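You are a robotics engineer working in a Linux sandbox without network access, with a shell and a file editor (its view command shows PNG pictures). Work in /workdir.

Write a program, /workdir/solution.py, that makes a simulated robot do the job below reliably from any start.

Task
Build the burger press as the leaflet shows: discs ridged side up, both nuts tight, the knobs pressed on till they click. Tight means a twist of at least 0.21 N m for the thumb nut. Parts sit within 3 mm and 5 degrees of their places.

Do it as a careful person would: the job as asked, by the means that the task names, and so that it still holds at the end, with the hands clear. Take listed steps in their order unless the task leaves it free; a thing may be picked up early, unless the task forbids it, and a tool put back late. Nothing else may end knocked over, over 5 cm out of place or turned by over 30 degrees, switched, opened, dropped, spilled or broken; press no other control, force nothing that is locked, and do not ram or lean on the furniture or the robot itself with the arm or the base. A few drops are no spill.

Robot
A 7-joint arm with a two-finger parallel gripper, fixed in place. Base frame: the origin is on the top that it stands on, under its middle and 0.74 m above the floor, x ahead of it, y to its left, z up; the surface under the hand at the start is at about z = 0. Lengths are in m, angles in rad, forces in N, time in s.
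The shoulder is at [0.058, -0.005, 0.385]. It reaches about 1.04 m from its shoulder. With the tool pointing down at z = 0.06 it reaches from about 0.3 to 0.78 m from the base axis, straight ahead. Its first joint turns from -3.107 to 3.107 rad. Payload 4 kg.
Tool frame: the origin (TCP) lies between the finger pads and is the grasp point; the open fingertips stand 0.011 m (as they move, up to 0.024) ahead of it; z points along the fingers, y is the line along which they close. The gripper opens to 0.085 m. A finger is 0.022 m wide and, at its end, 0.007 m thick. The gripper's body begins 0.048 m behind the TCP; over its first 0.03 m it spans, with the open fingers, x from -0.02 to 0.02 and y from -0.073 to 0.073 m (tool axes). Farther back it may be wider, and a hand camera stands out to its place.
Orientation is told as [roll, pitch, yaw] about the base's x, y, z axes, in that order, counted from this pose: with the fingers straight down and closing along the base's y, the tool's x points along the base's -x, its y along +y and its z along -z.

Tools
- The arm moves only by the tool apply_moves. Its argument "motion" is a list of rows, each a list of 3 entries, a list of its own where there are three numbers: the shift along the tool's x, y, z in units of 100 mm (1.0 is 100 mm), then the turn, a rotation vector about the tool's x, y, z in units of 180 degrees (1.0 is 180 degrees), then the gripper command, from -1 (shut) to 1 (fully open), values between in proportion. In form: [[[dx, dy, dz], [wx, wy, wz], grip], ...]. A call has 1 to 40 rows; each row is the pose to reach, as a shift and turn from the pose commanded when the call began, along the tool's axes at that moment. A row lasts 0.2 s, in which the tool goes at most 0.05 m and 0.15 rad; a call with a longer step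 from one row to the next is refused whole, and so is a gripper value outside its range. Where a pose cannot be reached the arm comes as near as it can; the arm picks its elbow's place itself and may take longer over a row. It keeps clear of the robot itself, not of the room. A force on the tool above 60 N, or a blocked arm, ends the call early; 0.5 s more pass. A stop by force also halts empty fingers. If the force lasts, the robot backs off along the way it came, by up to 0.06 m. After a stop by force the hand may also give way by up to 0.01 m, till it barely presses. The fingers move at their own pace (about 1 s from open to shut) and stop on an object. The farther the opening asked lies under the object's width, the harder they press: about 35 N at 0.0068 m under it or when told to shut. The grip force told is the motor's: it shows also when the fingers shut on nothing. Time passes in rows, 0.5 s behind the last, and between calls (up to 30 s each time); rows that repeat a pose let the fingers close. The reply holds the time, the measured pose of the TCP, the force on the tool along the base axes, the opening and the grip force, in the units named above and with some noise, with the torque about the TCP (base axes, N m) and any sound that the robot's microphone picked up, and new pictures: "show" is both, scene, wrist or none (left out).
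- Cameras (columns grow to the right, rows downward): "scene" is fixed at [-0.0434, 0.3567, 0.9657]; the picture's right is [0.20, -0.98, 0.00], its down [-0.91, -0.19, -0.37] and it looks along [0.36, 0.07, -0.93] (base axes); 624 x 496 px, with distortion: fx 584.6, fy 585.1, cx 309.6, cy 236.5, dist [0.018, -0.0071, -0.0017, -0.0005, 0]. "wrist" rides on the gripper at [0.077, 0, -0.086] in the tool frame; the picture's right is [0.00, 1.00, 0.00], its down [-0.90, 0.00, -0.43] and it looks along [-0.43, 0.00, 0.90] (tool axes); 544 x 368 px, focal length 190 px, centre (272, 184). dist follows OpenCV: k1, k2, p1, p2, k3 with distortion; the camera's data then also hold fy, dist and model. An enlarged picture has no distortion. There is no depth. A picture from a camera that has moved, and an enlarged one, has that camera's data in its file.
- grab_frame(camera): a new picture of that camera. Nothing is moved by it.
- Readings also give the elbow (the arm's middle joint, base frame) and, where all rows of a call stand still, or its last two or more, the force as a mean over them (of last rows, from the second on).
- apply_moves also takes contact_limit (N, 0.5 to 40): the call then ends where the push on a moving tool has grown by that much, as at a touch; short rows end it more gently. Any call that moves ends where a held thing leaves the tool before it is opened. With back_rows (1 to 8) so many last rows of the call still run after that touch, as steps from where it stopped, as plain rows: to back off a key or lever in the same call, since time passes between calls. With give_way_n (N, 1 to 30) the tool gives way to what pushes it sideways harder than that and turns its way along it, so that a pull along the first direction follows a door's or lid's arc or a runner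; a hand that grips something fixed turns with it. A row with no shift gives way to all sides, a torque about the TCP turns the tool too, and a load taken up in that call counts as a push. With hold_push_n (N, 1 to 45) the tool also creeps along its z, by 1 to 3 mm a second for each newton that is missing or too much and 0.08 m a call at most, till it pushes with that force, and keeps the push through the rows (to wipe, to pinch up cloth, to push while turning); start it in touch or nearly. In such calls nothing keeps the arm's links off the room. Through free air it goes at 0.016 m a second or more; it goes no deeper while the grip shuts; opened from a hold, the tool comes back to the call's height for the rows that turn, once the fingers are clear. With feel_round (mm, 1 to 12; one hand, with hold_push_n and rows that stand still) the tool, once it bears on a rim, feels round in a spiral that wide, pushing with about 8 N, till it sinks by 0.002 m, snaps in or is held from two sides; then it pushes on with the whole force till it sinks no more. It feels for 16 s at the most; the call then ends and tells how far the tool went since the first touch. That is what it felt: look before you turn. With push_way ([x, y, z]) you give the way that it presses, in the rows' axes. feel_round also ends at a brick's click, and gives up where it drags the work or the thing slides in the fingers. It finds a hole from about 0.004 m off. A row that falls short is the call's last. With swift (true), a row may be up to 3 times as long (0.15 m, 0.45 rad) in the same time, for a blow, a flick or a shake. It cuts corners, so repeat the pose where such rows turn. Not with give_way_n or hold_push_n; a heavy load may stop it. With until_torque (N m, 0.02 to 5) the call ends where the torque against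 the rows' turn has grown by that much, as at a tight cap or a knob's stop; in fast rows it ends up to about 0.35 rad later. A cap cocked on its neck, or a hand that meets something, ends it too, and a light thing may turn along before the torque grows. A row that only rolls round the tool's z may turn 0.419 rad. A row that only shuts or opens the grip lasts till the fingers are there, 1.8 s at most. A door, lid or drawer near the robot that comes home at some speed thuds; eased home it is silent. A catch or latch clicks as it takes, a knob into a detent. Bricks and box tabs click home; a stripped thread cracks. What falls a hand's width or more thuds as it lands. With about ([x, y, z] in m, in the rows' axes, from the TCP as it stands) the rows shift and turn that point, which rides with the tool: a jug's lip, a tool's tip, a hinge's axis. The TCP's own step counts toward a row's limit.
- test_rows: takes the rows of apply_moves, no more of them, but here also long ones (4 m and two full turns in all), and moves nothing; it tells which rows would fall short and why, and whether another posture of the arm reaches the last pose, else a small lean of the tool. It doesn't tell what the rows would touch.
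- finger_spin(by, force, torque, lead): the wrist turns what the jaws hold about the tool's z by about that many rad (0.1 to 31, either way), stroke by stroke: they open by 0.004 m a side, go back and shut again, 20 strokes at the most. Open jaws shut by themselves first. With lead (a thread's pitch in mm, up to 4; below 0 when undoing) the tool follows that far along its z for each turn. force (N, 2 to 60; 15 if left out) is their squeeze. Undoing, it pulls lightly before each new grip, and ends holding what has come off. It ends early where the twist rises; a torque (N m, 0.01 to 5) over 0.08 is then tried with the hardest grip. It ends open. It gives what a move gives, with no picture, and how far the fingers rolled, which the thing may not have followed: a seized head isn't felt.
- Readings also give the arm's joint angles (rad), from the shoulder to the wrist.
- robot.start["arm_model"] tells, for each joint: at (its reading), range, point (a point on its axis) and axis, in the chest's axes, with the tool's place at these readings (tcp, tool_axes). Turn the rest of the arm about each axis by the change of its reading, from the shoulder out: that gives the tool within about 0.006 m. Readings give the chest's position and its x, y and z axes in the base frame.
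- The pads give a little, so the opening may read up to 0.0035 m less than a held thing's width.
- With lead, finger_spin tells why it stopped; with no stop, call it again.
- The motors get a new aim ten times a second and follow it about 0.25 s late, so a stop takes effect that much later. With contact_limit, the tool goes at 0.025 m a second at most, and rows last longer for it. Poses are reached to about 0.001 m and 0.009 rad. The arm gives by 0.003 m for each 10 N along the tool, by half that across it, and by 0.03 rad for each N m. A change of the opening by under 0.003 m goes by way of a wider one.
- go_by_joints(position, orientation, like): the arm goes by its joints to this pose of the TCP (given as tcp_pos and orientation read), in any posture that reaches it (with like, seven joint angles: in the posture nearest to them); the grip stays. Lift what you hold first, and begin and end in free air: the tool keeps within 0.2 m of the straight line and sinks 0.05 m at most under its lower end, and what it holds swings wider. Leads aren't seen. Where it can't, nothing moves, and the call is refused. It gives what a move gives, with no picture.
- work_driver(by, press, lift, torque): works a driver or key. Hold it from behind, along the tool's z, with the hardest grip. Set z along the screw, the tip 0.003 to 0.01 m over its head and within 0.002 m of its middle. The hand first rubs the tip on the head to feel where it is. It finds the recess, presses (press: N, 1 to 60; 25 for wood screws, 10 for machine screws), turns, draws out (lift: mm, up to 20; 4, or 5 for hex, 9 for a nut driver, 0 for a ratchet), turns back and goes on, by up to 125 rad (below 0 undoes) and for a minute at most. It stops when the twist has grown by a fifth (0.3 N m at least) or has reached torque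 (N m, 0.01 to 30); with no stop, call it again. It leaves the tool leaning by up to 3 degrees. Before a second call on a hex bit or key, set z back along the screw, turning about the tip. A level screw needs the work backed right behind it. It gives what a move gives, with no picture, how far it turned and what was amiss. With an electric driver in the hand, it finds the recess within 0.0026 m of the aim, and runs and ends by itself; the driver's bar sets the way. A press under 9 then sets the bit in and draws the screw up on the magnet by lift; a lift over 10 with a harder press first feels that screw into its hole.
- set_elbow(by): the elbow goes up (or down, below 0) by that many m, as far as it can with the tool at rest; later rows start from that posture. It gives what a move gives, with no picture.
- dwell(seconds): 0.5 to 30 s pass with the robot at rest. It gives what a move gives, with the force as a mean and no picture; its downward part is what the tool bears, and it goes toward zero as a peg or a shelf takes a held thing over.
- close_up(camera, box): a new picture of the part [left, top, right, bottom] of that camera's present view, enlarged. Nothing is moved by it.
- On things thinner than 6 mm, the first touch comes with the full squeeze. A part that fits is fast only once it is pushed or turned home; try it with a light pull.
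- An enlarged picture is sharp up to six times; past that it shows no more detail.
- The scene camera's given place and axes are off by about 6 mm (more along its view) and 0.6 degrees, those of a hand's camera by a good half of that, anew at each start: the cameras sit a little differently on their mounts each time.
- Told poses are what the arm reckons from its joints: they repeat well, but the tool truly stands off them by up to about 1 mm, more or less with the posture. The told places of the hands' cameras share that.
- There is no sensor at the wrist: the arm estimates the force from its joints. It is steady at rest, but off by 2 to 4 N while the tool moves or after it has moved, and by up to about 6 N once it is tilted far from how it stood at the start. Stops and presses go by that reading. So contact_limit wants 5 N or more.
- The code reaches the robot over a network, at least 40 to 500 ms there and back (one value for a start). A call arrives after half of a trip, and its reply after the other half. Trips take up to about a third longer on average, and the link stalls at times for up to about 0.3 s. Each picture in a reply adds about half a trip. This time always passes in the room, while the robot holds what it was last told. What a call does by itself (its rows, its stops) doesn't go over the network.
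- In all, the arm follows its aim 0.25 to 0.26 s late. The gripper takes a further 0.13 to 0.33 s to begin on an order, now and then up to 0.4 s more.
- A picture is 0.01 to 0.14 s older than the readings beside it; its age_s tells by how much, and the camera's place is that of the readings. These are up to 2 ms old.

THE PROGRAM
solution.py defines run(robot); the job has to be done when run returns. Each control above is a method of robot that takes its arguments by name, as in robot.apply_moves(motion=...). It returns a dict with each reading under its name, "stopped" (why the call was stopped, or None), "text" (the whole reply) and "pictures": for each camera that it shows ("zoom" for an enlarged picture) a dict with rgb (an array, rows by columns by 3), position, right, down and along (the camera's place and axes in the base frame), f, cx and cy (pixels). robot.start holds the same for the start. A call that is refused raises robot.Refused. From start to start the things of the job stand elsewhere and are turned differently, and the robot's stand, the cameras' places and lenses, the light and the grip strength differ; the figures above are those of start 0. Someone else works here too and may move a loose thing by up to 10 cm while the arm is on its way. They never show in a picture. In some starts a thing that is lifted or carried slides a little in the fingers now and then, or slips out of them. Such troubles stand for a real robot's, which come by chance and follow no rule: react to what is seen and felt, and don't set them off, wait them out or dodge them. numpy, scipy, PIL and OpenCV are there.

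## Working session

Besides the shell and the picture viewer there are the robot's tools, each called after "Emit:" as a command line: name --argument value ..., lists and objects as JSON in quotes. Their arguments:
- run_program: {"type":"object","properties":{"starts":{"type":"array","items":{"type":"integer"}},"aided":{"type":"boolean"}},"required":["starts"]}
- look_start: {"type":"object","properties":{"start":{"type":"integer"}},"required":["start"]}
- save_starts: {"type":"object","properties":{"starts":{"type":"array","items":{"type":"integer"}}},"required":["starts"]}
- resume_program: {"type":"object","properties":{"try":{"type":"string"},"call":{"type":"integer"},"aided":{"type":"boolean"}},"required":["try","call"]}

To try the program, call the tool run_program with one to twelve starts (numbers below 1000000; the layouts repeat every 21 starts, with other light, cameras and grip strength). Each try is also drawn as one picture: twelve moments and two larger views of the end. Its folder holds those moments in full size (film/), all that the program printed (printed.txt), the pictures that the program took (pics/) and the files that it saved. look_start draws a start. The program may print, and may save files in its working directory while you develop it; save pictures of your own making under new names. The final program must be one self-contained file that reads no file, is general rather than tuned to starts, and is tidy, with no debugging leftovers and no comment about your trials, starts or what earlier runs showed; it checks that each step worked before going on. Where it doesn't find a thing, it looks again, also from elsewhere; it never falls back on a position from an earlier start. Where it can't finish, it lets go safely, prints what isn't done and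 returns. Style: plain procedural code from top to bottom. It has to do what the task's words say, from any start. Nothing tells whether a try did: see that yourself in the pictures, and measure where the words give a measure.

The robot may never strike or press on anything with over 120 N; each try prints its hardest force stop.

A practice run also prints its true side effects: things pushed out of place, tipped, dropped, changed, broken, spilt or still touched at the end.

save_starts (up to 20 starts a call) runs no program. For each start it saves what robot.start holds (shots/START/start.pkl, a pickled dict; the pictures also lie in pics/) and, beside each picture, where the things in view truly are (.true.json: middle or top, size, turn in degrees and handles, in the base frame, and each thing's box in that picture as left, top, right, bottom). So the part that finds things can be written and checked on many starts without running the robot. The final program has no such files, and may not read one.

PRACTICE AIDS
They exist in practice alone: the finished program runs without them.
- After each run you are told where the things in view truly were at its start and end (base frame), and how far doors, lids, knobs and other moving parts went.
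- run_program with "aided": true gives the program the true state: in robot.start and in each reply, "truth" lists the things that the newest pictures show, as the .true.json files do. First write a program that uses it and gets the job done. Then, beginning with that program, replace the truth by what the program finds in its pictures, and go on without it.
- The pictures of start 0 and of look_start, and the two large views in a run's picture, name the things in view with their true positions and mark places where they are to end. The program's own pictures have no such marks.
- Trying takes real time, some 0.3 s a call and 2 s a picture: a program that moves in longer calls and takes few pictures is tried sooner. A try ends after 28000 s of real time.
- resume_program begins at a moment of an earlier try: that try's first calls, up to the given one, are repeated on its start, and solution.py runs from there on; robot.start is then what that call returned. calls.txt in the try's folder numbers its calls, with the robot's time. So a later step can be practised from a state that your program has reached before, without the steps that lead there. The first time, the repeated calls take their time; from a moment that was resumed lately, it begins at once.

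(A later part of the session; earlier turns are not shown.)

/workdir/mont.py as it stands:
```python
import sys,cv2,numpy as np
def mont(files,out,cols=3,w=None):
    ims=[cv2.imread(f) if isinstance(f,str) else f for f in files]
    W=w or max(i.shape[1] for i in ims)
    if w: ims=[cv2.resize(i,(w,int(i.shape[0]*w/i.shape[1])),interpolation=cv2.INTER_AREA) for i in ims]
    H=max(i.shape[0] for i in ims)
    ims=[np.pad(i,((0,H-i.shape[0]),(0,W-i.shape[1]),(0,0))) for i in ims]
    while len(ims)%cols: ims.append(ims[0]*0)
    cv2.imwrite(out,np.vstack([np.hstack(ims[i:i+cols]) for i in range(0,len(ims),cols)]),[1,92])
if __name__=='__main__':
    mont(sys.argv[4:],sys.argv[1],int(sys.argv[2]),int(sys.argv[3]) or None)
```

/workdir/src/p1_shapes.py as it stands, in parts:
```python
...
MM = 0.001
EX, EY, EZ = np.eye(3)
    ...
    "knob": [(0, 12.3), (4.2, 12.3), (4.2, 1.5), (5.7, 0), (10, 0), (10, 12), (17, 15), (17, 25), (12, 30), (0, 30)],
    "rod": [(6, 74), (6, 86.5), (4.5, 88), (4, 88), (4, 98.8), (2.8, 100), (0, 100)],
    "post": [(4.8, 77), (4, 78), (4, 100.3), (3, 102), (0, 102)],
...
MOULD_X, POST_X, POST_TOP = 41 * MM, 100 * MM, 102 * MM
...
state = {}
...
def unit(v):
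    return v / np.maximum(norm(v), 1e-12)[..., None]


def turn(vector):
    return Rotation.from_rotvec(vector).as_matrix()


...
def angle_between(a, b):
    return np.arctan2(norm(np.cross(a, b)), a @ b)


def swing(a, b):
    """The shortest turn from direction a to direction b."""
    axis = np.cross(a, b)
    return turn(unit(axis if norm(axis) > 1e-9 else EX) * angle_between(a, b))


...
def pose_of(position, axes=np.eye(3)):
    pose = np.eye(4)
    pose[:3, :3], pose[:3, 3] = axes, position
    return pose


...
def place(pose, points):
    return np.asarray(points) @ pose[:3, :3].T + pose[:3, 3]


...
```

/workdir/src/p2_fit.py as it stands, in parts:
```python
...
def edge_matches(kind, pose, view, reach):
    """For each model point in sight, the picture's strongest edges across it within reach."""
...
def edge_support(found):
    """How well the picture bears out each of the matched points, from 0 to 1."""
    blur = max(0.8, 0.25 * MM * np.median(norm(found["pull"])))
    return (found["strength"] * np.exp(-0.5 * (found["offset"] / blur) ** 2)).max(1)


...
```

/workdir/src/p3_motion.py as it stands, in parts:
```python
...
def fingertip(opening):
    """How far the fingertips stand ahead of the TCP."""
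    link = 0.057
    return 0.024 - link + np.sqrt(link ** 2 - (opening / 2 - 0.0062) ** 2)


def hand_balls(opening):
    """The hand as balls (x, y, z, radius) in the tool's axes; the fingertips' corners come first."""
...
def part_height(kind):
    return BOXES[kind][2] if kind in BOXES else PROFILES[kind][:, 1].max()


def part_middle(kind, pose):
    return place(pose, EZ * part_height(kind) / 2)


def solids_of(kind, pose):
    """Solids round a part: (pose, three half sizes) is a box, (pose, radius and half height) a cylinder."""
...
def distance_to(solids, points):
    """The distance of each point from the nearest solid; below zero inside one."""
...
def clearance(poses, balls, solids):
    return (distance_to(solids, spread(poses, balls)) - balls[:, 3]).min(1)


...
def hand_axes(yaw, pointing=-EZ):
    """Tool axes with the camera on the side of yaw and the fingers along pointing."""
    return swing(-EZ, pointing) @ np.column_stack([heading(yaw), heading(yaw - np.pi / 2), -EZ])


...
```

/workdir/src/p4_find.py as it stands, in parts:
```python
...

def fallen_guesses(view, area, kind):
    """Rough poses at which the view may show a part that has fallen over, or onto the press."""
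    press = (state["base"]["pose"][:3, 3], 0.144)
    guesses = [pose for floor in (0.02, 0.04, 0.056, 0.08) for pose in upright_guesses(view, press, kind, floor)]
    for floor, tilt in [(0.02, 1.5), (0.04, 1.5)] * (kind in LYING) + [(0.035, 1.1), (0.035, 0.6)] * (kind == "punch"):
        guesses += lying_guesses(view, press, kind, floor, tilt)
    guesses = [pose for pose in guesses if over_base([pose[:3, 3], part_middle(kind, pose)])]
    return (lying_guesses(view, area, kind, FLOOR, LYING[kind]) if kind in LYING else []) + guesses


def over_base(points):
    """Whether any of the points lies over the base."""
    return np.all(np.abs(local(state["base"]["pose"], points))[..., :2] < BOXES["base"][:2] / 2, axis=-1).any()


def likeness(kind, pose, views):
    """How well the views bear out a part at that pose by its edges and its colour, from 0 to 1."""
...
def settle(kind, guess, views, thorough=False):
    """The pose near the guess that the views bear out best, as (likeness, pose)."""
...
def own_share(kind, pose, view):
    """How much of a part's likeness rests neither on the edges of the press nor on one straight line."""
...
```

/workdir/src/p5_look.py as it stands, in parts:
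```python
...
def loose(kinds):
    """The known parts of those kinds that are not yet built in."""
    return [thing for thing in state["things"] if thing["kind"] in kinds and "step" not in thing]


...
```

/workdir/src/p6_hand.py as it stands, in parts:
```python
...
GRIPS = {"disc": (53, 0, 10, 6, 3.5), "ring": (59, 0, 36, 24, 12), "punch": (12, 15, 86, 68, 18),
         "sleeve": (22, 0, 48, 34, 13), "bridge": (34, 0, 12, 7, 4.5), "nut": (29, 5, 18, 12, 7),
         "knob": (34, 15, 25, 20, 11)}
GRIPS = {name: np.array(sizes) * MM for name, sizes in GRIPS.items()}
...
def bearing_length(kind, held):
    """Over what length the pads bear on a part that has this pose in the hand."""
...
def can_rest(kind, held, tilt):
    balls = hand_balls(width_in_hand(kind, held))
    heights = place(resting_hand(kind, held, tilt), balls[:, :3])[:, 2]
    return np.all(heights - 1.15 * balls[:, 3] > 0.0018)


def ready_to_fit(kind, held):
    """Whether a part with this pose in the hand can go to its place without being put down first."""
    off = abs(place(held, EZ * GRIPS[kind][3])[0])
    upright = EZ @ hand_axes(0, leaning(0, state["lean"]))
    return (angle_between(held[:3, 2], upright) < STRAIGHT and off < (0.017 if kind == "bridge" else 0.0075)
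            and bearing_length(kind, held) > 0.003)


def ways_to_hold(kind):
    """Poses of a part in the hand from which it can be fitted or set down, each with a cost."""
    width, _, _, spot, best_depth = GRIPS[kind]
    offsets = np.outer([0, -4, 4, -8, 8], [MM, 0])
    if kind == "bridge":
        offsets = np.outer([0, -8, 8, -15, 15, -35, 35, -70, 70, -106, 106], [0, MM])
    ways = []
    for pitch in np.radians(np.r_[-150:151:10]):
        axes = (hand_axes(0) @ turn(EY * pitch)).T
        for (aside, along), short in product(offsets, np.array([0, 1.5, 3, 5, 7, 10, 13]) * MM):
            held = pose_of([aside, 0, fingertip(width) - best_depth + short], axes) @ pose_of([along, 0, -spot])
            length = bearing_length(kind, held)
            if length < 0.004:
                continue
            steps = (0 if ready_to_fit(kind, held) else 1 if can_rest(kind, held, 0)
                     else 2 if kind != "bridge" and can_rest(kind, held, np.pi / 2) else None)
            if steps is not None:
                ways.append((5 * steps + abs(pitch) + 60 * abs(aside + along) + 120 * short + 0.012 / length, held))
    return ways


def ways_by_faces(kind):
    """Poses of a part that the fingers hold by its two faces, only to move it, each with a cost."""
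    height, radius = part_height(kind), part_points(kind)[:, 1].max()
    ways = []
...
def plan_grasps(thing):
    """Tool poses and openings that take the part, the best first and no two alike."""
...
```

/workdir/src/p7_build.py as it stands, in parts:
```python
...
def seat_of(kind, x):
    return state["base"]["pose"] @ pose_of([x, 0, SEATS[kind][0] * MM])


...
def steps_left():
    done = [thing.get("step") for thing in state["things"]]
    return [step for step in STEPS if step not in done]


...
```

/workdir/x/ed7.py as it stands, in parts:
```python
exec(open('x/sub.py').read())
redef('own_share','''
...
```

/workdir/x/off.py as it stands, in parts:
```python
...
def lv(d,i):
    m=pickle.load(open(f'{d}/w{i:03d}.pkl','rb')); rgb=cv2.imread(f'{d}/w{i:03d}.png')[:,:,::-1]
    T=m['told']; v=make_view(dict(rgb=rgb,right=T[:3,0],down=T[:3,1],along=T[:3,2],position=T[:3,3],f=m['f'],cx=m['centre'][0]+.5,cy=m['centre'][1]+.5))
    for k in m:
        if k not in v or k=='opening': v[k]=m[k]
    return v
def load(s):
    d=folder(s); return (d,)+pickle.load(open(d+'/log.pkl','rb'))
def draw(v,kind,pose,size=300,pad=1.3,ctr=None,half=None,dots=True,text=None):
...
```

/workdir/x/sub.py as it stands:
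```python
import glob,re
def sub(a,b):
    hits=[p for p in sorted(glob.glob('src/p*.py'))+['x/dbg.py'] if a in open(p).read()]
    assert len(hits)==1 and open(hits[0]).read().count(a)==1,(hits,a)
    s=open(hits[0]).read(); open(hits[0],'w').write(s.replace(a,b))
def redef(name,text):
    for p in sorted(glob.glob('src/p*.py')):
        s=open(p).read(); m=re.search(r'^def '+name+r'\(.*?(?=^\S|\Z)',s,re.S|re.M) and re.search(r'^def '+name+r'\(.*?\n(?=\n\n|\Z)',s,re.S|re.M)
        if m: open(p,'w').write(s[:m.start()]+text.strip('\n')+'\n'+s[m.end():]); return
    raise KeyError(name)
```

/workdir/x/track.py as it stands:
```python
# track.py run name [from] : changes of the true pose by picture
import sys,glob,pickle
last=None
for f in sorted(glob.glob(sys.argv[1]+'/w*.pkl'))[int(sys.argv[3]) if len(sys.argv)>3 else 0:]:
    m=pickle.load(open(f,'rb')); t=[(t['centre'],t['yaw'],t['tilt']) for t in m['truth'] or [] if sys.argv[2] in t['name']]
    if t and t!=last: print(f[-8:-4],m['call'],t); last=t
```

View /workdir/v/m.jpg

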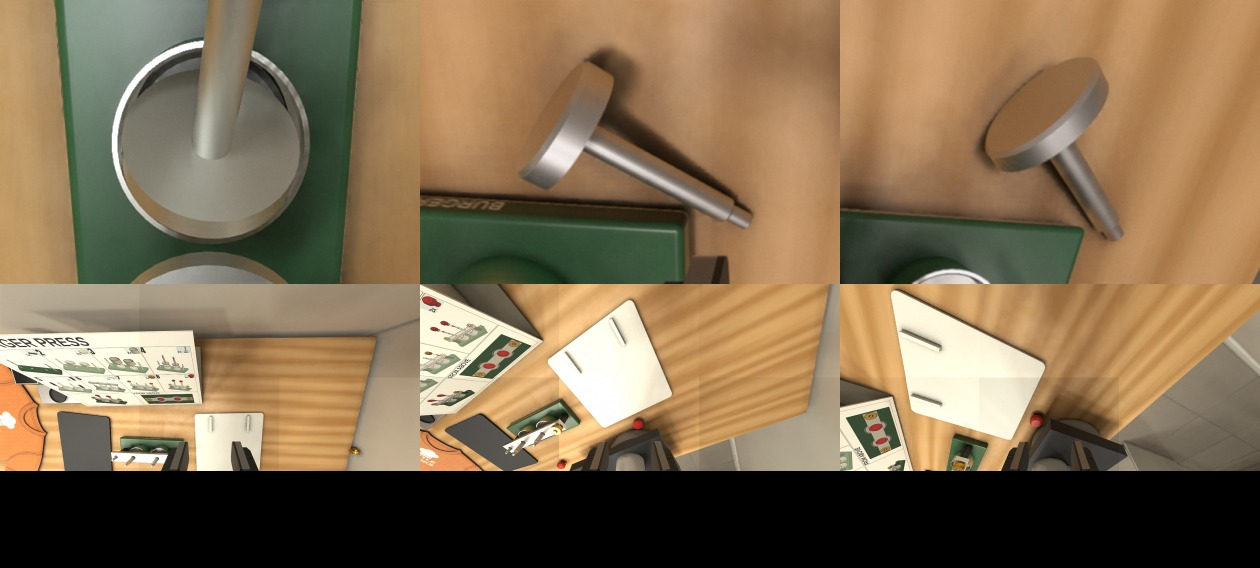

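```bash
cd /workdir && export OMP_NUM_THREADS=1 OPENBLAS_NUM_THREADS=1; cat > /tmp/e.py <<'E'
exec(open('x/sub.py').read())
redef('ways_to_hold','''
def ways_to_hold(kind):
    """Poses of a part in the hand from which it can be fitted or set down, each with a cost."""
    width, _, _, spot, best_depth = GRIPS[kind]
    offsets = np.outer([0, -4, 4, -8, 8], [MM, 0, 0])
    if kind == "bridge":
        offsets = np.outer([0, -8, 8, -15, 15, -35, 35, -70, 70, -106, 106], [0, MM, 0])
    if kind == "punch":
        offsets = np.vstack([offsets, np.outer([18, -15, -28, -41], [0, 0, MM])])
    ways, balls = [], hand_balls(width)
    for pitch in np.radians(np.r_[-150:151:10]):
        axes = (hand_axes(0) @ turn(EY * pitch)).T
        for (aside, along, up), short in product(offsets, np.array([0, 1.5, 3, 5, 7, 10, 13]) * MM):
            held = pose_of([aside, 0, fingertip(width) - best_depth + short], axes) @ pose_of([along, 0, -spot - up])
            length = bearing_length(kind, held)
            if length < 0.004 or up < 0 and clearance([np.eye(4)], balls, solids_of(kind, held)[1:])[0] < 0.003:
                continue
            steps = (0 if ready_to_fit(kind, held) and not up else 1 if can_rest(kind, held, 0)
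                     else 2 if kind != "bridge" and can_rest(kind, held, np.pi / 2) else None)
            if steps is not None:
                cost = 5 * steps + abs(pitch) + 60 * abs(aside + along + up) + 120 * short + 0.012 / length
                ways.append((cost, held))
    return ways
''')
sub('''def fallen_guesses(view, area, kind):''','''def cocked_guesses(view):
    """Rough poses at which the view may show a punch that is cocked in the mouth of a ring."""
    def merit(pose):
        found = edge_matches("punch", pose, view, 0.015)
        return edge_support(found).mean() if found else 0

    guesses = []
    for x in (-MOULD_X, MOULD_X):
        mouth = place(seat_of("ring", x), EZ * part_height("ring"))
        poses = [pose_of(mouth, turn([a, b, 0])) @ pose_of(-EZ * 0.006)
                 for a, b in product(np.linspace(-1.4, 1.4, 29), repeat=2) if np.hypot(a, b) < 1.45]
        guesses += sorted(poses, key=merit)[-3:]
    return guesses


def fallen_guesses(view, area, kind):''')
sub('''    guesses = [pose for pose in guesses if over_base([pose[:3, 3], part_middle(kind, pose)])]
''','''    guesses = [pose for pose in guesses if over_base([pose[:3, 3], part_middle(kind, pose)])]
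    if kind == "punch":
        guesses += cocked_guesses(view)
''')
E
python3 /tmp/e.py; cat x/t_spot.py; python3 x/track.py runs/026_start44 punch | tail -2; grep -n "DROP punch\|spot_again punch" runs/026_start44/log.txt | tail -8 | cut -c1-120; ls runs/026_start44/state_* runs/030_start84/state_* runs/030_start87/state_*| xargs -n1 basename | tr '\n' ' '
cat > /tmp/t.py <<'E'
exec(open('x/off.py').read())
state.update(pickle.load(open('runs/030_start90/state_470.pkl','rb')))
th=loose(['punch'])[0]; th['pose']=pose_of([.4281,.059,.0282],swing(EZ,unit(np.array([-.58,-.775,-.25])))); th.pop('failed',0)
t=time.process_time(); P=plan_grasps(th); print(len(P),time.process_time()-t)
for g,o in P[:3]:
    h=np.linalg.inv(g)@th['pose']; print('   ',g[:3,3],g[:3,2],o,'held',h[:3,3],h[:3,2],[t for t in (0,.1,.2,.35,1.57) if can_rest('punch',h,t)])
state.update(pickle.load(open(sorted(glob.glob('runs/030_start87/state_*'))[0],'rb')))
print([distance_to([s],np.array([.267,-.586,.013])).round(3) for s in state['room']])
E
python3 /tmp/t.py
```

```text
# t_spot.py run:kind:state:v1,v2,.. : candidates vs truth
exec(open('x/off.py').read())
ims=[]
for a in sys.argv[1:]:
    d,kind,st,vs=a.split(':'); d='runs/'+d.replace('_','_start')
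    state.update(pickle.load(open(f'{d}/state_{st}.pkl','rb')))
    thing=loose([kind])[0]; print(a,'sought at',middle_of(thing))
    for i in map(int,vs.split(',')):
        v=lv(d,i); t0=time.process_time()
        F=find_parts([v],(middle_of(thing),.24),[kind],True,thing)
        print(' v',i,f'{time.process_time()-t0:.1f}s truth',[(t['centre'],t['tilt']) for t in v['truth'] or [] if NAMES.get(t['name'])==kind])
        for f in F[:2]: print('     ',middle_of(f),f['pose'][:3,2],round(f['score'],2))
        if F: ims.append(draw(v,kind,F[0]['pose'],text=f'{d[-2:]} {i} {F[0]["score"]:.2f}'))
mont(ims,'v/a.jpg',5,280)
w100 348 [([0.418, -0.065, 0.082], 180.0, 0), ([0.331, 0.223, 0.102], -45.0, 0), ([0.735, -0.047, 0.015], 43.0, 180), ([0.505, -0.421, 0.015], -94.0, 0)]
w101 357 [([0.418, -0.065, 0.082], 180.0, 0), ([0.368, -0.043, 0.076], -157.0, 65), ([0.735, -0.047, 0.015], 43.0, 180), ([0.505, -0.421, 0.015], -94.0, 0)]
449:# DROP punch [0.3378 0.0278 0.1892]
459:# spot_again punch<[337.7,28.3,0.0] z[0.0,0.0,1.0]> v102 -> None  cpu 4.3 v102
462:# spot_again punch<[337.7,28.3,0.0] z[0.0,0.0,1.0]> v104 -> None  cpu 3.4 v104
465:# spot_again punch<[337.7,28.3,0.0] z[0.0,0.0,1.0]> v106 -> None  cpu 4.8 v106
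468:# spot_again punch<[337.7,28.3,0.0] z[0.0,0.0,1.0]> v108 -> None  cpu 4.5 v108
471:# spot_again punch<[337.7,28.3,0.0] z[0.0,0.0,1.0]> v110 -> None  cpu 4.9 v110
474:# spot_again punch<[337.7,28.3,0.0] z[0.0,0.0,1.0]> v112 -> None  cpu 3.5 v112
state_100.pkl state_121.pkl state_192.pkl state_223.pkl state_244.pkl state_303.pkl state_333.pkl state_354.pkl state_53.pkl state_102.pkl state_124.pkl state_157.pkl state_182.pkl state_224.pkl state_257.pkl state_311.pkl state_376.pkl state_407.pkl state_438.pkl state_469.pkl state_519.pkl state_553.pkl state_56.pkl state_81.pkl state_156.pkl state_188.pkl state_221.pkl state_252.pkl state_283.pkl state_304.pkl state_345.pkl state_446.pkl state_471.pkl state_523.pkl state_544.pkl state_578.pkl state_598.pkl state_688.pkl state_76.pkl 12 2.52719952
    [0.406 0.024 0.032] [ 0.325  0.765 -0.556] 0.026000000000000002 held [0.021 0.    0.036] [-0.766 -0.    -0.643] [0, 0.1, 0.2, 0.35, 1.57]
    [0.402 0.017 0.033] [ 0.14   0.593 -0.793] 0.026000000000000002 held [-0.038  0.     0.033] [ 0.94  -0.    -0.342] [0, 0.1, 0.2, 0.35, 1.57]
    [0.399 0.021 0.027] [ 0.42   0.561 -0.713] 0.018000000000000002 held [-0.035  0.     0.033] [ 0.866 -0.    -0.5  ] [0, 0.1, 0.2, 0.35, 1.57]
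[np.float64(0.642), np.float64(0.378), np.float64(1.0), np.float64(1.0), np.float64(-0.019)]
```

```bash
cd /workdir && export OMP_NUM_THREADS=1 OPENBLAS_NUM_THREADS=1; grep -n "CHECKPOINT punch" runs/030_start84/log.txt | head -3; python3 x/t_spot.py 026_44:punch:354:102,104,106,108,110,112 030_84:punch:311:88,90,92,94,96,98 | sed -E 's/truth.*//' | cut -c1-120
```

```text
340:CHECKPOINT punch 257
415:CHECKPOINT punch 311
493:CHECKPOINT punch 376
026_44:punch:354:102,104,106,108,110,112 sought at [0.338 0.028 0.05 ]
 v 102 9.2s 
 v 104 8.0s 
 v 106 11.6s 
      [ 0.368 -0.043  0.075] [ 0.08  -0.91   0.406] 0.36
 v 108 8.8s 
      [ 0.368 -0.04   0.08 ] [ 0.098 -0.901  0.423] 0.42
 v 110 10.6s 
      [ 0.368 -0.043  0.076] [ 0.091 -0.904  0.418] 0.41
 v 112 7.8s 
      [ 0.368 -0.044  0.079] [ 0.089 -0.889  0.448] 0.31
030_84:punch:311:88,90,92,94,96,98 sought at [0.254 0.43  0.05 ]
 v 88 7.3s 
      [0.253 0.501 0.082] [0.005 0.787 0.616] 0.49
 v 90 5.8s 
 v 92 8.8s 
 v 94 11.5s 
      [0.252 0.501 0.086] [0.011 0.791 0.612] 0.33
 v 96 10.2s 
 v 98 5.7s 
```

```bash
cd /workdir && export OMP_NUM_THREADS=1 OPENBLAS_NUM_THREADS=1; cat > /tmp/t.py <<'E'
exec(open('x/off.py').read())
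ims=[]
for d,st,vs,mid,ax in (('runs/026_start44',354,range(101,113),[.368,-.043,.076],[.091,-.904,.418]),('runs/030_start84',311,range(87,99),[.257,.498,.085],[.12,.69,.707])):
    state.update(pickle.load(open(f'{d}/state_{st}.pkl','rb')))
    V=[lv(d,i) for i in vs]; print([(t['centre'],t['tilt']) for t in V[3]['truth'] if t['name']=='press punch'])
    P=pose_of(mid,swing(EZ,unit(np.array(ax))))@pose_of(-EZ*.05)
    s,P=settle('punch',P,V[1::2]); s,P=settle('punch',P,V[1::2]); print(s,part_middle('punch',P),P[:3,2],place(P,EZ*.006))
    for i,v in zip(vs,V):
        if i%2: continue
        t=time.process_time(); G=cocked_guesses(v); t=time.process_time()-t
        R=[settle('punch',g,[v]) for g in G]; s,Q=settle('punch',P,[v])
        print(i,f'{t:.1f}s true {likeness("punch",P,[v]):.2f} refit {s:.2f} own {own_share("punch",Q,v):.2f}',[f'{angle_between(g[:3,2],P[:3,2]):.2f}:{r[0]:.2f}' for g,r in zip(G,R)])
        ims.append(draw(v,'punch',P,text=str(i)))
mont(ims,'v/a.jpg',6,240)
E
python3 /tmp/t.py
```

```text
[([0.418, -0.065, 0.082], 0), ([0.368, -0.043, 0.076], 65)]
0.5547293056812094 [ 0.369 -0.043  0.076] [ 0.094 -0.903  0.419] [ 0.365 -0.003  0.057]
102 1.5s true 0.71 refit 0.63 own 0.82 ['1.72:0.67', '1.63:-0.04', '1.53:-0.04', '1.43:0.38', '0.45:0.36', '1.33:0.40']
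104 1.7s true 0.49 refit 0.30 own 0.37 ['1.25:0.85', '1.09:0.62', '1.17:0.78', '0.17:0.32', '0.07:0.32', '0.43:0.35']
106 1.8s true 0.45 refit 0.43 own 1.00 ['1.16:0.22', '1.25:0.33', '1.24:0.35', '0.10:0.34', '0.11:0.42', '0.31:0.33']
108 1.6s true 0.56 refit 0.64 own 0.82 ['0.28:0.69', '1.04:0.62', '0.31:0.72', '0.93:0.47', '1.34:0.45', '1.56:0.44']
110 1.8s true 0.51 refit 0.50 own 1.00 ['0.34:0.46', '1.43:0.50', '1.04:0.51', '1.53:0.30', '0.07:0.47', '1.52:0.32']
112 1.8s true 0.50 refit 0.50 own 0.75 ['1.09:0.78', '0.69:0.55', '1.00:0.78', '0.57:0.38', '0.54:0.38', '0.45:0.36']
[([0.381, 0.71, 0.058], 0), ([0.252, 0.502, 0.082], 52)]
0.5611297743777097 [0.253 0.501 0.082] [0.007 0.788 0.616] [0.253 0.467 0.055]
88 1.9s true 0.62 refit 0.59 own 0.98 ['0.96:0.42', '0.13:0.58', '0.91:0.40', '1.12:0.39', '1.16:0.38', '1.18:0.35']
90 1.5s true 0.58 refit 0.49 own 0.43 ['0.32:0.46', '0.21:0.48', '0.11:0.58', '2.01:0.18', '1.72:0.09', '1.47:0.19']
92 1.8s true 0.54 refit 0.62 own 0.63 ['0.32:0.44', '0.11:0.49', '0.22:0.44', '0.44:0.43', '0.41:0.46', '0.41:0.48']
94 1.8s true 0.24 refit 0.49 own 0.80 ['1.01:0.49', '0.52:0.43', '0.01:0.49', '0.52:0.36', '0.50:0.35', '0.81:0.43']
96 1.9s true 0.56 refit 0.54 own 1.00 ['0.78:0.45', '0.96:0.44', '0.53:0.32', '1.67:0.37', '1.60:0.31', '1.73:0.33']
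98 1.6s true 0.61 refit 0.58 own 0.53 ['0.44:0.46', '0.23:0.47', '0.11:0.48', '1.85:0.09', '1.74:0.25', '1.47:0.21']
```

View /workdir/v/a.jpg

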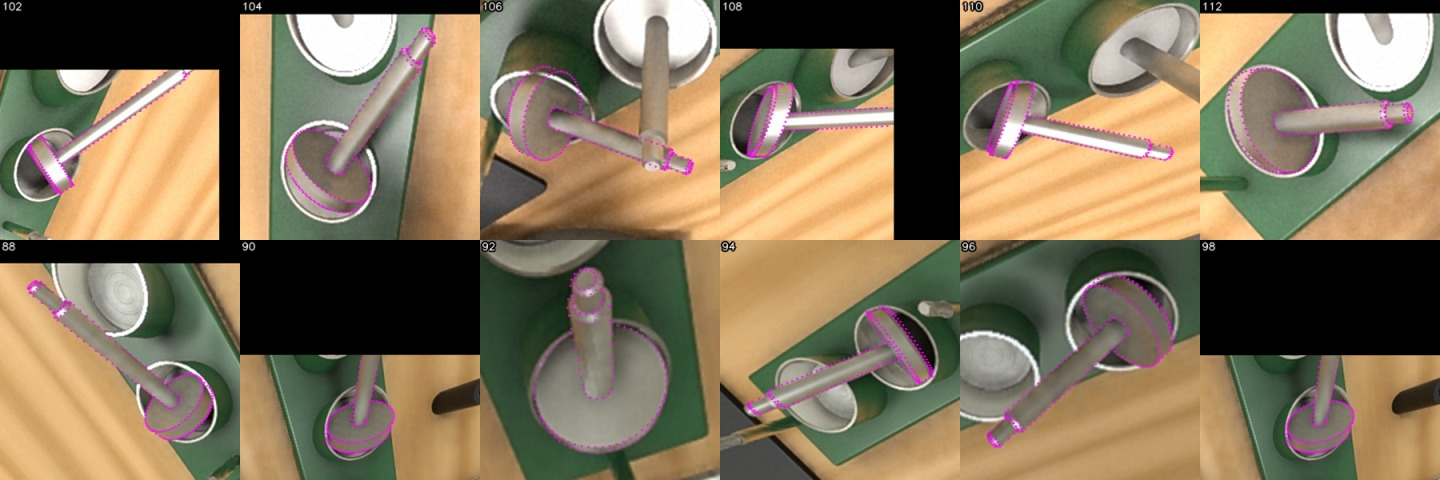

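```bash
cd /workdir && export OMP_NUM_THREADS=1 OPENBLAS_NUM_THREADS=1; cat > /tmp/e.py <<'E'
exec(open('x/sub.py').read())
redef('cocked_guesses','''
def cocked_guesses(view):
    """Rough poses at which the view may show a punch that is cocked in the mouth of a ring."""
    def merit(pose):
        found = edge_matches("stem", pose, view, 0.015)
        return edge_support(found).mean() * found["share"] ** 0.3 if found else 0

    guesses = []
    for x in (x for kind, x in steps_left() if kind == "punch"):
        mouth = place(seat_of("ring", x), EZ * part_height("ring"))
        poses = [pose_of(mouth, turn([a, b, 0])) @ pose_of(-EZ * 0.006)
                 for a, b in product(np.linspace(-1.4, 1.4, 41), repeat=2) if np.hypot(a, b) < 1.45]
        guesses += sorted(poses, key=merit, reverse=True)[:4]
    return guesses
''')
sub('''    "rod": [(6, 74)''','''    "stem": [(6, 15), (6, 86.5), (4.5, 88), (4, 88), (4, 100), (0, 100)],
    "rod": [(6, 74)''')
E
python3 /tmp/e.py; python3 /tmp/t.py;  python3 x/t_spot.py 026_44:punch:354:102,104,106,108,110,112 030_84:punch:311:88,90,92,94,96,98 | sed -E 's/truth.*//' | cut -c1-120
```

```text
[([0.418, -0.065, 0.082], 0), ([0.368, -0.043, 0.076], 65)]
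0.5547293056812094 [ 0.369 -0.043  0.076] [ 0.094 -0.903  0.419] [ 0.365 -0.003  0.057]
102 1.6s true 0.71 refit 0.63 own 0.82 ['0.23:0.37', '0.02:0.63', '0.06:0.67', '0.20:0.68']
104 1.6s true 0.49 refit 0.30 own 0.37 ['0.30:0.32', '0.08:0.33', '0.21:0.48', '0.02:0.31']
106 1.9s true 0.45 refit 0.43 own 1.00 ['0.02:0.43', '0.37:0.30', '0.11:0.43', '0.32:0.41']
108 1.9s true 0.56 refit 0.64 own 0.82 ['0.64:0.49', '0.93:0.46', '0.57:0.39', '0.51:0.50']
110 1.9s true 0.51 refit 0.50 own 1.00 ['0.21:0.48', '0.02:0.51', '0.13:0.51', '0.30:0.33']
112 1.8s true 0.50 refit 0.50 own 0.75 ['0.02:0.50', '0.10:0.50', '0.23:0.42', '0.16:0.49']
[([0.381, 0.71, 0.058], 0), ([0.252, 0.502, 0.082], 52)]
0.5611297743777097 [0.253 0.501 0.082] [0.007 0.788 0.616] [0.253 0.467 0.055]
88 3.4s true 0.62 refit 0.59 own 0.98 ['0.09:0.57', '0.56:0.31', '0.34:0.33', '0.43:0.20', '0.67:0.12', '0.64:0.13', '0.57:0.12', '0.44:0.13']
90 3.1s true 0.58 refit 0.49 own 0.43 ['0.01:0.57', '0.09:0.57', '0.24:0.47', '0.15:0.47', '1.96:0.19', '1.83:0.11', '2.24:0.14', '2.03:0.18']
92 3.9s true 0.54 refit 0.62 own 0.63 ['0.07:0.62', '0.22:0.37', '0.01:0.63', '0.37:0.33', '2.17:0.08', '2.17:0.09', '2.10:0.15', '2.10:0.14']
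94 3.8s true 0.24 refit 0.49 own 0.80 ['0.01:0.49', '0.51:0.36', '0.29:0.40', '0.07:0.49', '1.41:0.25', '1.55:0.21', '1.05:0.43', '0.49:0.42']
96 3.5s true 0.56 refit 0.54 own 1.00 ['0.09:0.54', '0.53:0.24', '0.01:0.53', '0.43:0.35', '1.05:0.32', '1.66:0.34', '1.43:0.30', '1.65:0.30']
98 2.7s true 0.61 refit 0.58 own 0.53 ['0.15:0.44', '0.09:0.58', '0.07:0.59', '0.24:0.46', '1.96:0.18', '2.10:0.12', '1.52:0.11', '1.83:0.13']
026_44:punch:354:102,104,106,108,110,112 sought at [0.338 0.028 0.05 ]
 v 102 8.3s 
      [ 0.369 -0.042  0.076] [ 0.091 -0.904  0.418] 0.5
 v 104 7.4s 
      [ 0.369 -0.043  0.076] [ 0.098 -0.906  0.411] 0.36
 v 106 9.5s 
      [ 0.368 -0.043  0.075] [ 0.085 -0.908  0.41 ] 0.36
 v 108 7.4s 
      [ 0.368 -0.04   0.08 ] [ 0.098 -0.901  0.423] 0.42
 v 110 9.2s 
      [ 0.368 -0.043  0.075] [ 0.091 -0.904  0.418] 0.43
 v 112 7.3s 
      [ 0.369 -0.043  0.076] [ 0.096 -0.903  0.42 ] 0.32
030_84:punch:311:88,90,92,94,96,98 sought at [0.254 0.43  0.05 ]
 v 88 8.1s 
      [0.253 0.501 0.082] [0.005 0.788 0.616] 0.49
 v 90 7.0s 
 v 92 9.1s 
      [0.254 0.501 0.081] [0.009 0.792 0.611] 0.32
 v 94 12.3s 
      [0.252 0.501 0.086] [0.011 0.791 0.612] 0.33
 v 96 12.0s 
      [0.253 0.502 0.082] [0.004 0.786 0.618] 0.46
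 v 98 7.2s 
```

```bash
cd /workdir && python3 x/lint.py; wc -l src/p*.py; ls runs | tail -15; cat mk.sh
```

```text
unused ['run']
run undefined {'refusal'}
long []
  106 src/p1_shapes.py
  197 src/p2_fit.py
  419 src/p3_motion.py
  430 src/p4_find.py
  168 src/p5_look.py
  328 src/p6_hand.py
  282 src/p7_build.py
 1930 total
028_start79
028_start80
028_start81
028_start82
029_start80
030_start83
030_start84
030_start85
030_start86
030_start87
030_start88
030_start89
030_start90
030_start91
030_start92
#!/bin/bash
# mk.sh driver.py [statefile]
cd /workdir
cat src/p*.py x/dbg.py > solution.py
if [ -n "$2" ]; then python3 - "$2" >> solution.py <<'P'
import sys,base64
print("import base64\nSAVED=pickle.loads(base64.b64decode(%r))"%base64.b64encode(open(sys.argv[1],'rb').read()))
P
fi
cat $1 >> solution.py
python3 -m py_compile solution.py && echo built
```

```bash
cd /workdir && cat src/p7_build.py
```

```text
# ---------------------------------------------------------------------------
# Building
# ---------------------------------------------------------------------------
# For each kind, in mm above the table: where its underside sits, and the top
# of what it has to pass over; then the shape that shows where it goes, and
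# the height of that shape's origin.
SEATS = {"disc": (20, 25, "boss", 0), "ring": (20, 32, "disc", 20), "punch": (32, 56, "ring", 20),
         "sleeve": (20, 102, "post", 0), "bridge": (68, 132, "post", 0), "nut": (80, 102, "post", 0),
         "knob": (120, 132, "rod", 32)}
STEPS = [(kind, side * x) for kind, x in (("disc", MOULD_X), ("ring", MOULD_X), ("punch", MOULD_X), ("sleeve", POST_X))
         for side in (-1, 1)]
STEPS += [("bridge", 0.0), ("nut", -POST_X), ("nut", POST_X), ("knob", -MOULD_X), ("knob", MOULD_X)]
# How far above its seat a part meets its thread or its catch
FIRST_TOUCH = {"nut": 7.5 * MM, "knob": 10 * MM}
THREAD_PITCH = 1.25 * MM
TIGHT, AMPLE = 0.21, 0.35


def seat_of(kind, x):
    return state["base"]["pose"] @ pose_of([x, 0, SEATS[kind][0] * MM])


def tool_for(seat, yaw):
    """The tool's pose that puts the held part on the seat, the camera on the side of yaw in the seat's axes."""
    back = np.linalg.inv(state["held"]["pose"])
    spin = yaw - np.arctan2(back[1, 0], back[0, 0])
    if state["held"]["kind"] == "bridge":
        spin = np.pi * np.round(spin / np.pi)
    return seat @ pose_of([0, 0, 0], turn(EZ * spin)) @ back


def go_over(kind, seat):
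    """Carries the held part to where the camera sees its seat past it; returns the yaw to fit it at, or None."""
    yaws = np.linspace(0, 2 * np.pi, 2 if kind == "bridge" else 24, endpoint=False)
    tools = np.array([tool_for(seat, yaw) for yaw in yaws])
    balls = hand_balls(GRIPS[kind][0] + 0.01)
    room = clearance(tools, balls, obstacles())
    twists = bearing_and_twist(tools)[1]
    costs = 0.3 * np.abs(twists) + np.abs(np.sin(yaws))
    costs += 150 * np.maximum(0.015 - clearance(tools, balls[balls[:, 3] > 0], obstacles()), 0)
    rise = max(SEATS[kind][1] + 25, 115) * MM - seat[2, 3]
    for i in [i for i in np.argsort(costs) if room[i] > 0 and in_reach(tools[i], 0.015)][:8]:
        above = shifted(tools[i], EZ * rise)
        aside = turn(EZ * np.sign(twists[i]) * 1.2 * (kind == "bridge"))
        lookout = above @ pose_of([0, 0, 0], aside) @ pose_of(-EX * 0.04)
        if not in_reach(lookout, 0.01):
            lean = leaning(bearing_of(lookout[:3, 3]), least_lean(lookout[:3, 3], 0.03))
            lookout[:3, :3] = swing(lookout[:3, 2], lean) @ lookout[:3, :3]
        if travel(lookout, then=sweep(lookout, above) + [tools[i]]):
            return yaws[i]
        if not still_held():
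            break
    return None


def sight_seat(kind, x):
    """The seat as the camera now sees it, or None if it isn't where it was."""
    _, _, guide, height = SEATS[kind]
    base, spots = state["base"]["pose"], []
    for along in (-POST_X, POST_X) if kind == "bridge" else (x,):
        expected = base @ pose_of([along, 0, height * MM])
        view = snap_part(guide, expected, 0.012)
        pose = fit(guide, expected, [view], freedom([0.0015, 0.0015, 0], 0), 0.005)
        if not edge_scores(guide, pose, [view])[0] > 0.38:
            return None
        spots.append(pose[:3, 3] * [1, 1, 0])
    way = spots[1] - spots[0] if kind == "bridge" else base[:3, 0]
    return pose_of(np.mean(spots, axis=0) + EZ * SEATS[kind][0] * MM, turn(EZ * np.arctan2(way[1], way[0])))


def height_over(seat):
    """How far the held part is above its seat."""
    return (state["tool"] @ state["held"]["pose"])[2, 3] - seat[2, 3]


def line_up(kind, x):
    """Holds the part just over what it has to pass; returns its seat and the yaw, or None."""
    yaw = go_over(kind, seat_of(kind, x))
    if yaw is None or not look_in_hand():
        return None
    seat = sight_seat(kind, x)
    if seat is None:
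        state["base"]["doubtful"] = True
        return None
    entry = shifted(seat, EZ * (SEATS[kind][1] - SEATS[kind][0] + 5) * MM)
    way = sweep(state["tool"], tool_for(shifted(seat, EZ * height_over(seat)), yaw))
    for _ in range(4):
        if not ready_to_fit(kind, state["held"]["pose"]):
            return None
        if not follow(way + [tool_for(entry, yaw)], stride=0.025) or not look_in_hand():
            return None
        way = []
        points = place(state["held"]["pose"], part_points(kind))
        if norm(place(state["tool"] - tool_for(entry, yaw), points)[:, :2]).max() < 0.0005:
            break
    return seat, yaw


def work_in(seat, yaw):
    """Lowers the held part as far as it slides, and feels for the way in where it catches."""
    rest = FIRST_TOUCH.get(state["held"]["kind"], 0)
    for feel in (None, 2.5, 4):
        if feel:
            note(state["robot"].apply_moves(motion=rows_to([state["tool"]] * 3), hold_push_n=8, feel_round=feel))
            shift_by(EZ * (rest - 0.0015 - height_over(seat)), 0.004, contact_limit=12)
        else:
            follow([tool_for(shifted(seat, EZ * (rest - 0.0015)), yaw)], 0.004, contact_limit=12)
        if not still_held():
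            return False
        if height_over(seat) < rest + 0.002:
            return True
    return False


def round_nut(seat, height, yaw):
    """Centres the open fingers on a nut that stands so high above its seat."""
    width, knurl = GRIPS["nut"][:2]
    tips = seat[:3, 3] + EZ * (height + knurl)
    way = leaning(bearing_of(tips), least_lean(tips + EZ * fingertip(width), 0.02))
    goal = pose_of(tips + (EZ + way) * 0.0065 - way * fingertip(width), hand_axes(yaw, way))
    follow(sweep(state["tool"], goal))
    state["held"]["pose"] = np.linalg.inv(state["tool"]) @ shifted(seat, EZ * height)


def spin_down(seat):
    """Spins the nut down its thread; tells whether it is seen to be down."""
    height, thread = height_over(seat), FIRST_TOUCH["nut"] + 0.4 * MM
    set_opening(GRIPS["nut"][0] + 0.01)
    for _ in range(8):
        round_nut(seat, height, np.arctan2(state["tool"][1, 0], state["tool"][0, 0]))
        angle = float(min(2 * np.pi * (max(height, thread) + 0.3 * MM) / THREAD_PITCH, 15))
        reply = note(state["robot"].finger_spin(by=angle, torque=AMPLE, lead=THREAD_PITCH / MM))
        sunk = reply.get("fingers rolled", 0) * THREAD_PITCH / (2 * np.pi)
        expected = shifted(seat, EZ * max(height - sunk, 0))
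        seen = fit("nut", expected, [snap_part("nut", expected, 0.012)], freedom([0.0002, 0.0002, 0.002], 0), 0.004)
        height, thread = max(seen[2, 3] - seat[2, 3], 0), thread - sunk
        if height < 1.2 * MM and (thread < 0 or "rose to the torque" in str(reply["stopped"])):
            return True
        height = max(height, thread - 0.4 * MM)
    return height < 2.5 * MM


def draw_up(seat):
    """Turns the nut on with the hardest grip till the twist is ample or the fingers slide; returns the twist."""
    round_nut(seat, 0, bearing_of(seat[:3, 3]) + 0.4)
    rest = state["robot"].dwell(seconds=1)["wrist_torque"][2]
    set_opening(0)
    readings, twist = [0, 0], 0
    while twist < AMPLE and len(readings) < 16:
        reply = note(state["robot"].apply_moves(motion=[[[0, 0, 0], [0, 0, 0.06 / np.pi], -1]]))
        readings.append(reply["wrist_torque"][2] - rest)
        twist = max(twist, np.mean(readings[-3:]))
    set_opening(GRIPS["nut"][0] + 0.01)
    return twist


def screw_on(seat):
    """Spins the nut down and tightens it; tells whether it is down and has taken its thread."""
    if not spin_down(seat):
        return False
    twists = []
    for _ in range(6):
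        twists.append(draw_up(seat))
        if twists[-1] > TIGHT:
            print(f"A nut is tight at {twists[-1]:.2f} N m.")
            return True
    if np.median(twists) < TIGHT / 2:
        return False
    state["doubts"].append("a nut is down, but not felt to be tight")
    return True


def press_on(seat, yaw):
    """Presses the knob down, harder each time, till it clicks; tells whether it did."""
    for beyond in (0.002, 0.005, 0.008, 0.012):
        follow([tool_for(shifted(seat, -EZ * beyond), yaw)], 0.003, contact_limit=35)
        if "snap" in state["heard"] or "click" in state["heard"]:
            return follow([tool_for(seat, yaw)])
        if not look_in_hand():
            break
    return False


def sits_on(thing, seat):
    """Whether a picture, from here or from elsewhere, shows the part on that seat."""
    kind, views = thing["kind"], []
    for again in range(3):
        if again:
            go_to_see(part_middle(kind, seat), 0.25, views, [thing])
        views.append(snap_part(kind, seat, 0.012))
        if edge_scores(kind, nudged(kind, seat, views[-1]), views[-1:])[0] > 0.38:
            return True
    return False


def fit_part(kind, x):
    """Takes the held part to its place, and notes the step as done if it sits there."""
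    lined_up = line_up(kind, x)
    if lined_up is None:
        return
    seat, yaw = lined_up
    state["heard"] = ""
    home = work_in(seat, yaw)
    if home and kind == "knob":
        home = press_on(seat, yaw)
    if not home:
        if still_held():
            lift_clear()
        return
    if kind == "nut":
        home = screw_on(seat)
    thing = let_go()
    if home and sits_on(thing, seat):
        thing.update(pose=seat, step=(kind, x))


def find_base_again():
    """Measures the base anew, takes back the steps whose parts no longer sit on it, and looks for lost parts."""
    base = state["base"]
    middle, views = base["pose"][:3, 3], []
    for _ in range(3):
        if go_to_see(middle, 0.36, views, state["things"]):
            views.append(snap_part("base", base["pose"], 0.11))
    pose = find_box(views, (middle, 0.3), "base") if views else None
    if pose is not None and likeness("base", pose, views) > likeness("base", base["pose"], views):
        if pose[:3, 0] @ base["pose"][:3, 0] < 0:
            pose = pose @ pose_of([0, 0, 0], turn(EZ * np.pi))
        base["pose"] = pose
    built = {thing["step"]: thing for thing in state["things"] if "step" in thing}
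    for step, thing in built.items():
        thing["pose"] = seat_of(*step)
    for (kind, x), thing in built.items():
        covered = any(later in built and later[1] in (x, 0) for later in STEPS[STEPS.index((kind, x)) + 1:])
        bolted = kind == "bridge" and ("nut", -POST_X) in built
        if not covered and not bolted and not sits_on(thing, thing["pose"]):
            del thing["step"]
    if views:
        add_things(find_parts(views, (middle, 0.2), filter(unaccounted, COUNTS), True))


def steps_left():
    done = [thing.get("step") for thing in state["things"]]
    return [step for step in STEPS if step not in done]


def build():
    """Does the leaflet's steps in their order, each with a few tries."""
    tries = dict.fromkeys(STEPS, 0)
    while steps_left():
        kind, x = steps_left()[0]
        tries[kind, x] += 1
        grip = GRIPS[kind][3] + fingertip(GRIPS[kind][0]) - GRIPS[kind][4]
        state["lean"] = least_lean(place(seat_of(kind, x), EZ * grip), np.radians(10))
        if tries[kind, x] > 8 or not fetch(kind):
            return
        fit_part(kind, x)
        if state["base"].pop("doubtful", False) and put_down():
            find_base_again()


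def finish():
    """Empties the hand, lifts it clear and tells how things stand."""
    if state["held"] is not None and not put_down():
        shift_by(-EZ * state["tool"][2, 3], 0.005, contact_limit=8)
        let_go()
    lift_to(0.3)
    left = [kind for kind, _ in steps_left()] + state["doubts"]
    print("Not done: " + ", ".join(left) if left else "The burger press is built.")


def run(robot):
    state.update(robot=robot, ahead=work_bearing(robot.start["pictures"]["scene"]), things=[], mistaken=[],
                 lookouts=cycle(LOOKOUTS), doubts=[], held=None, grip=1.0, heard="")
    note(robot.start)
    try:
        if any(survey(out, height) for out, height in ((0.35, 0.56), (0.3, 0.5), (0.42, 0.5))):
            build()
        else:
            print("The press base or the leaflet was not found.")
    except robot.Refused as refusal:
        print("The robot refused a call:", refusal)
    finish()
```

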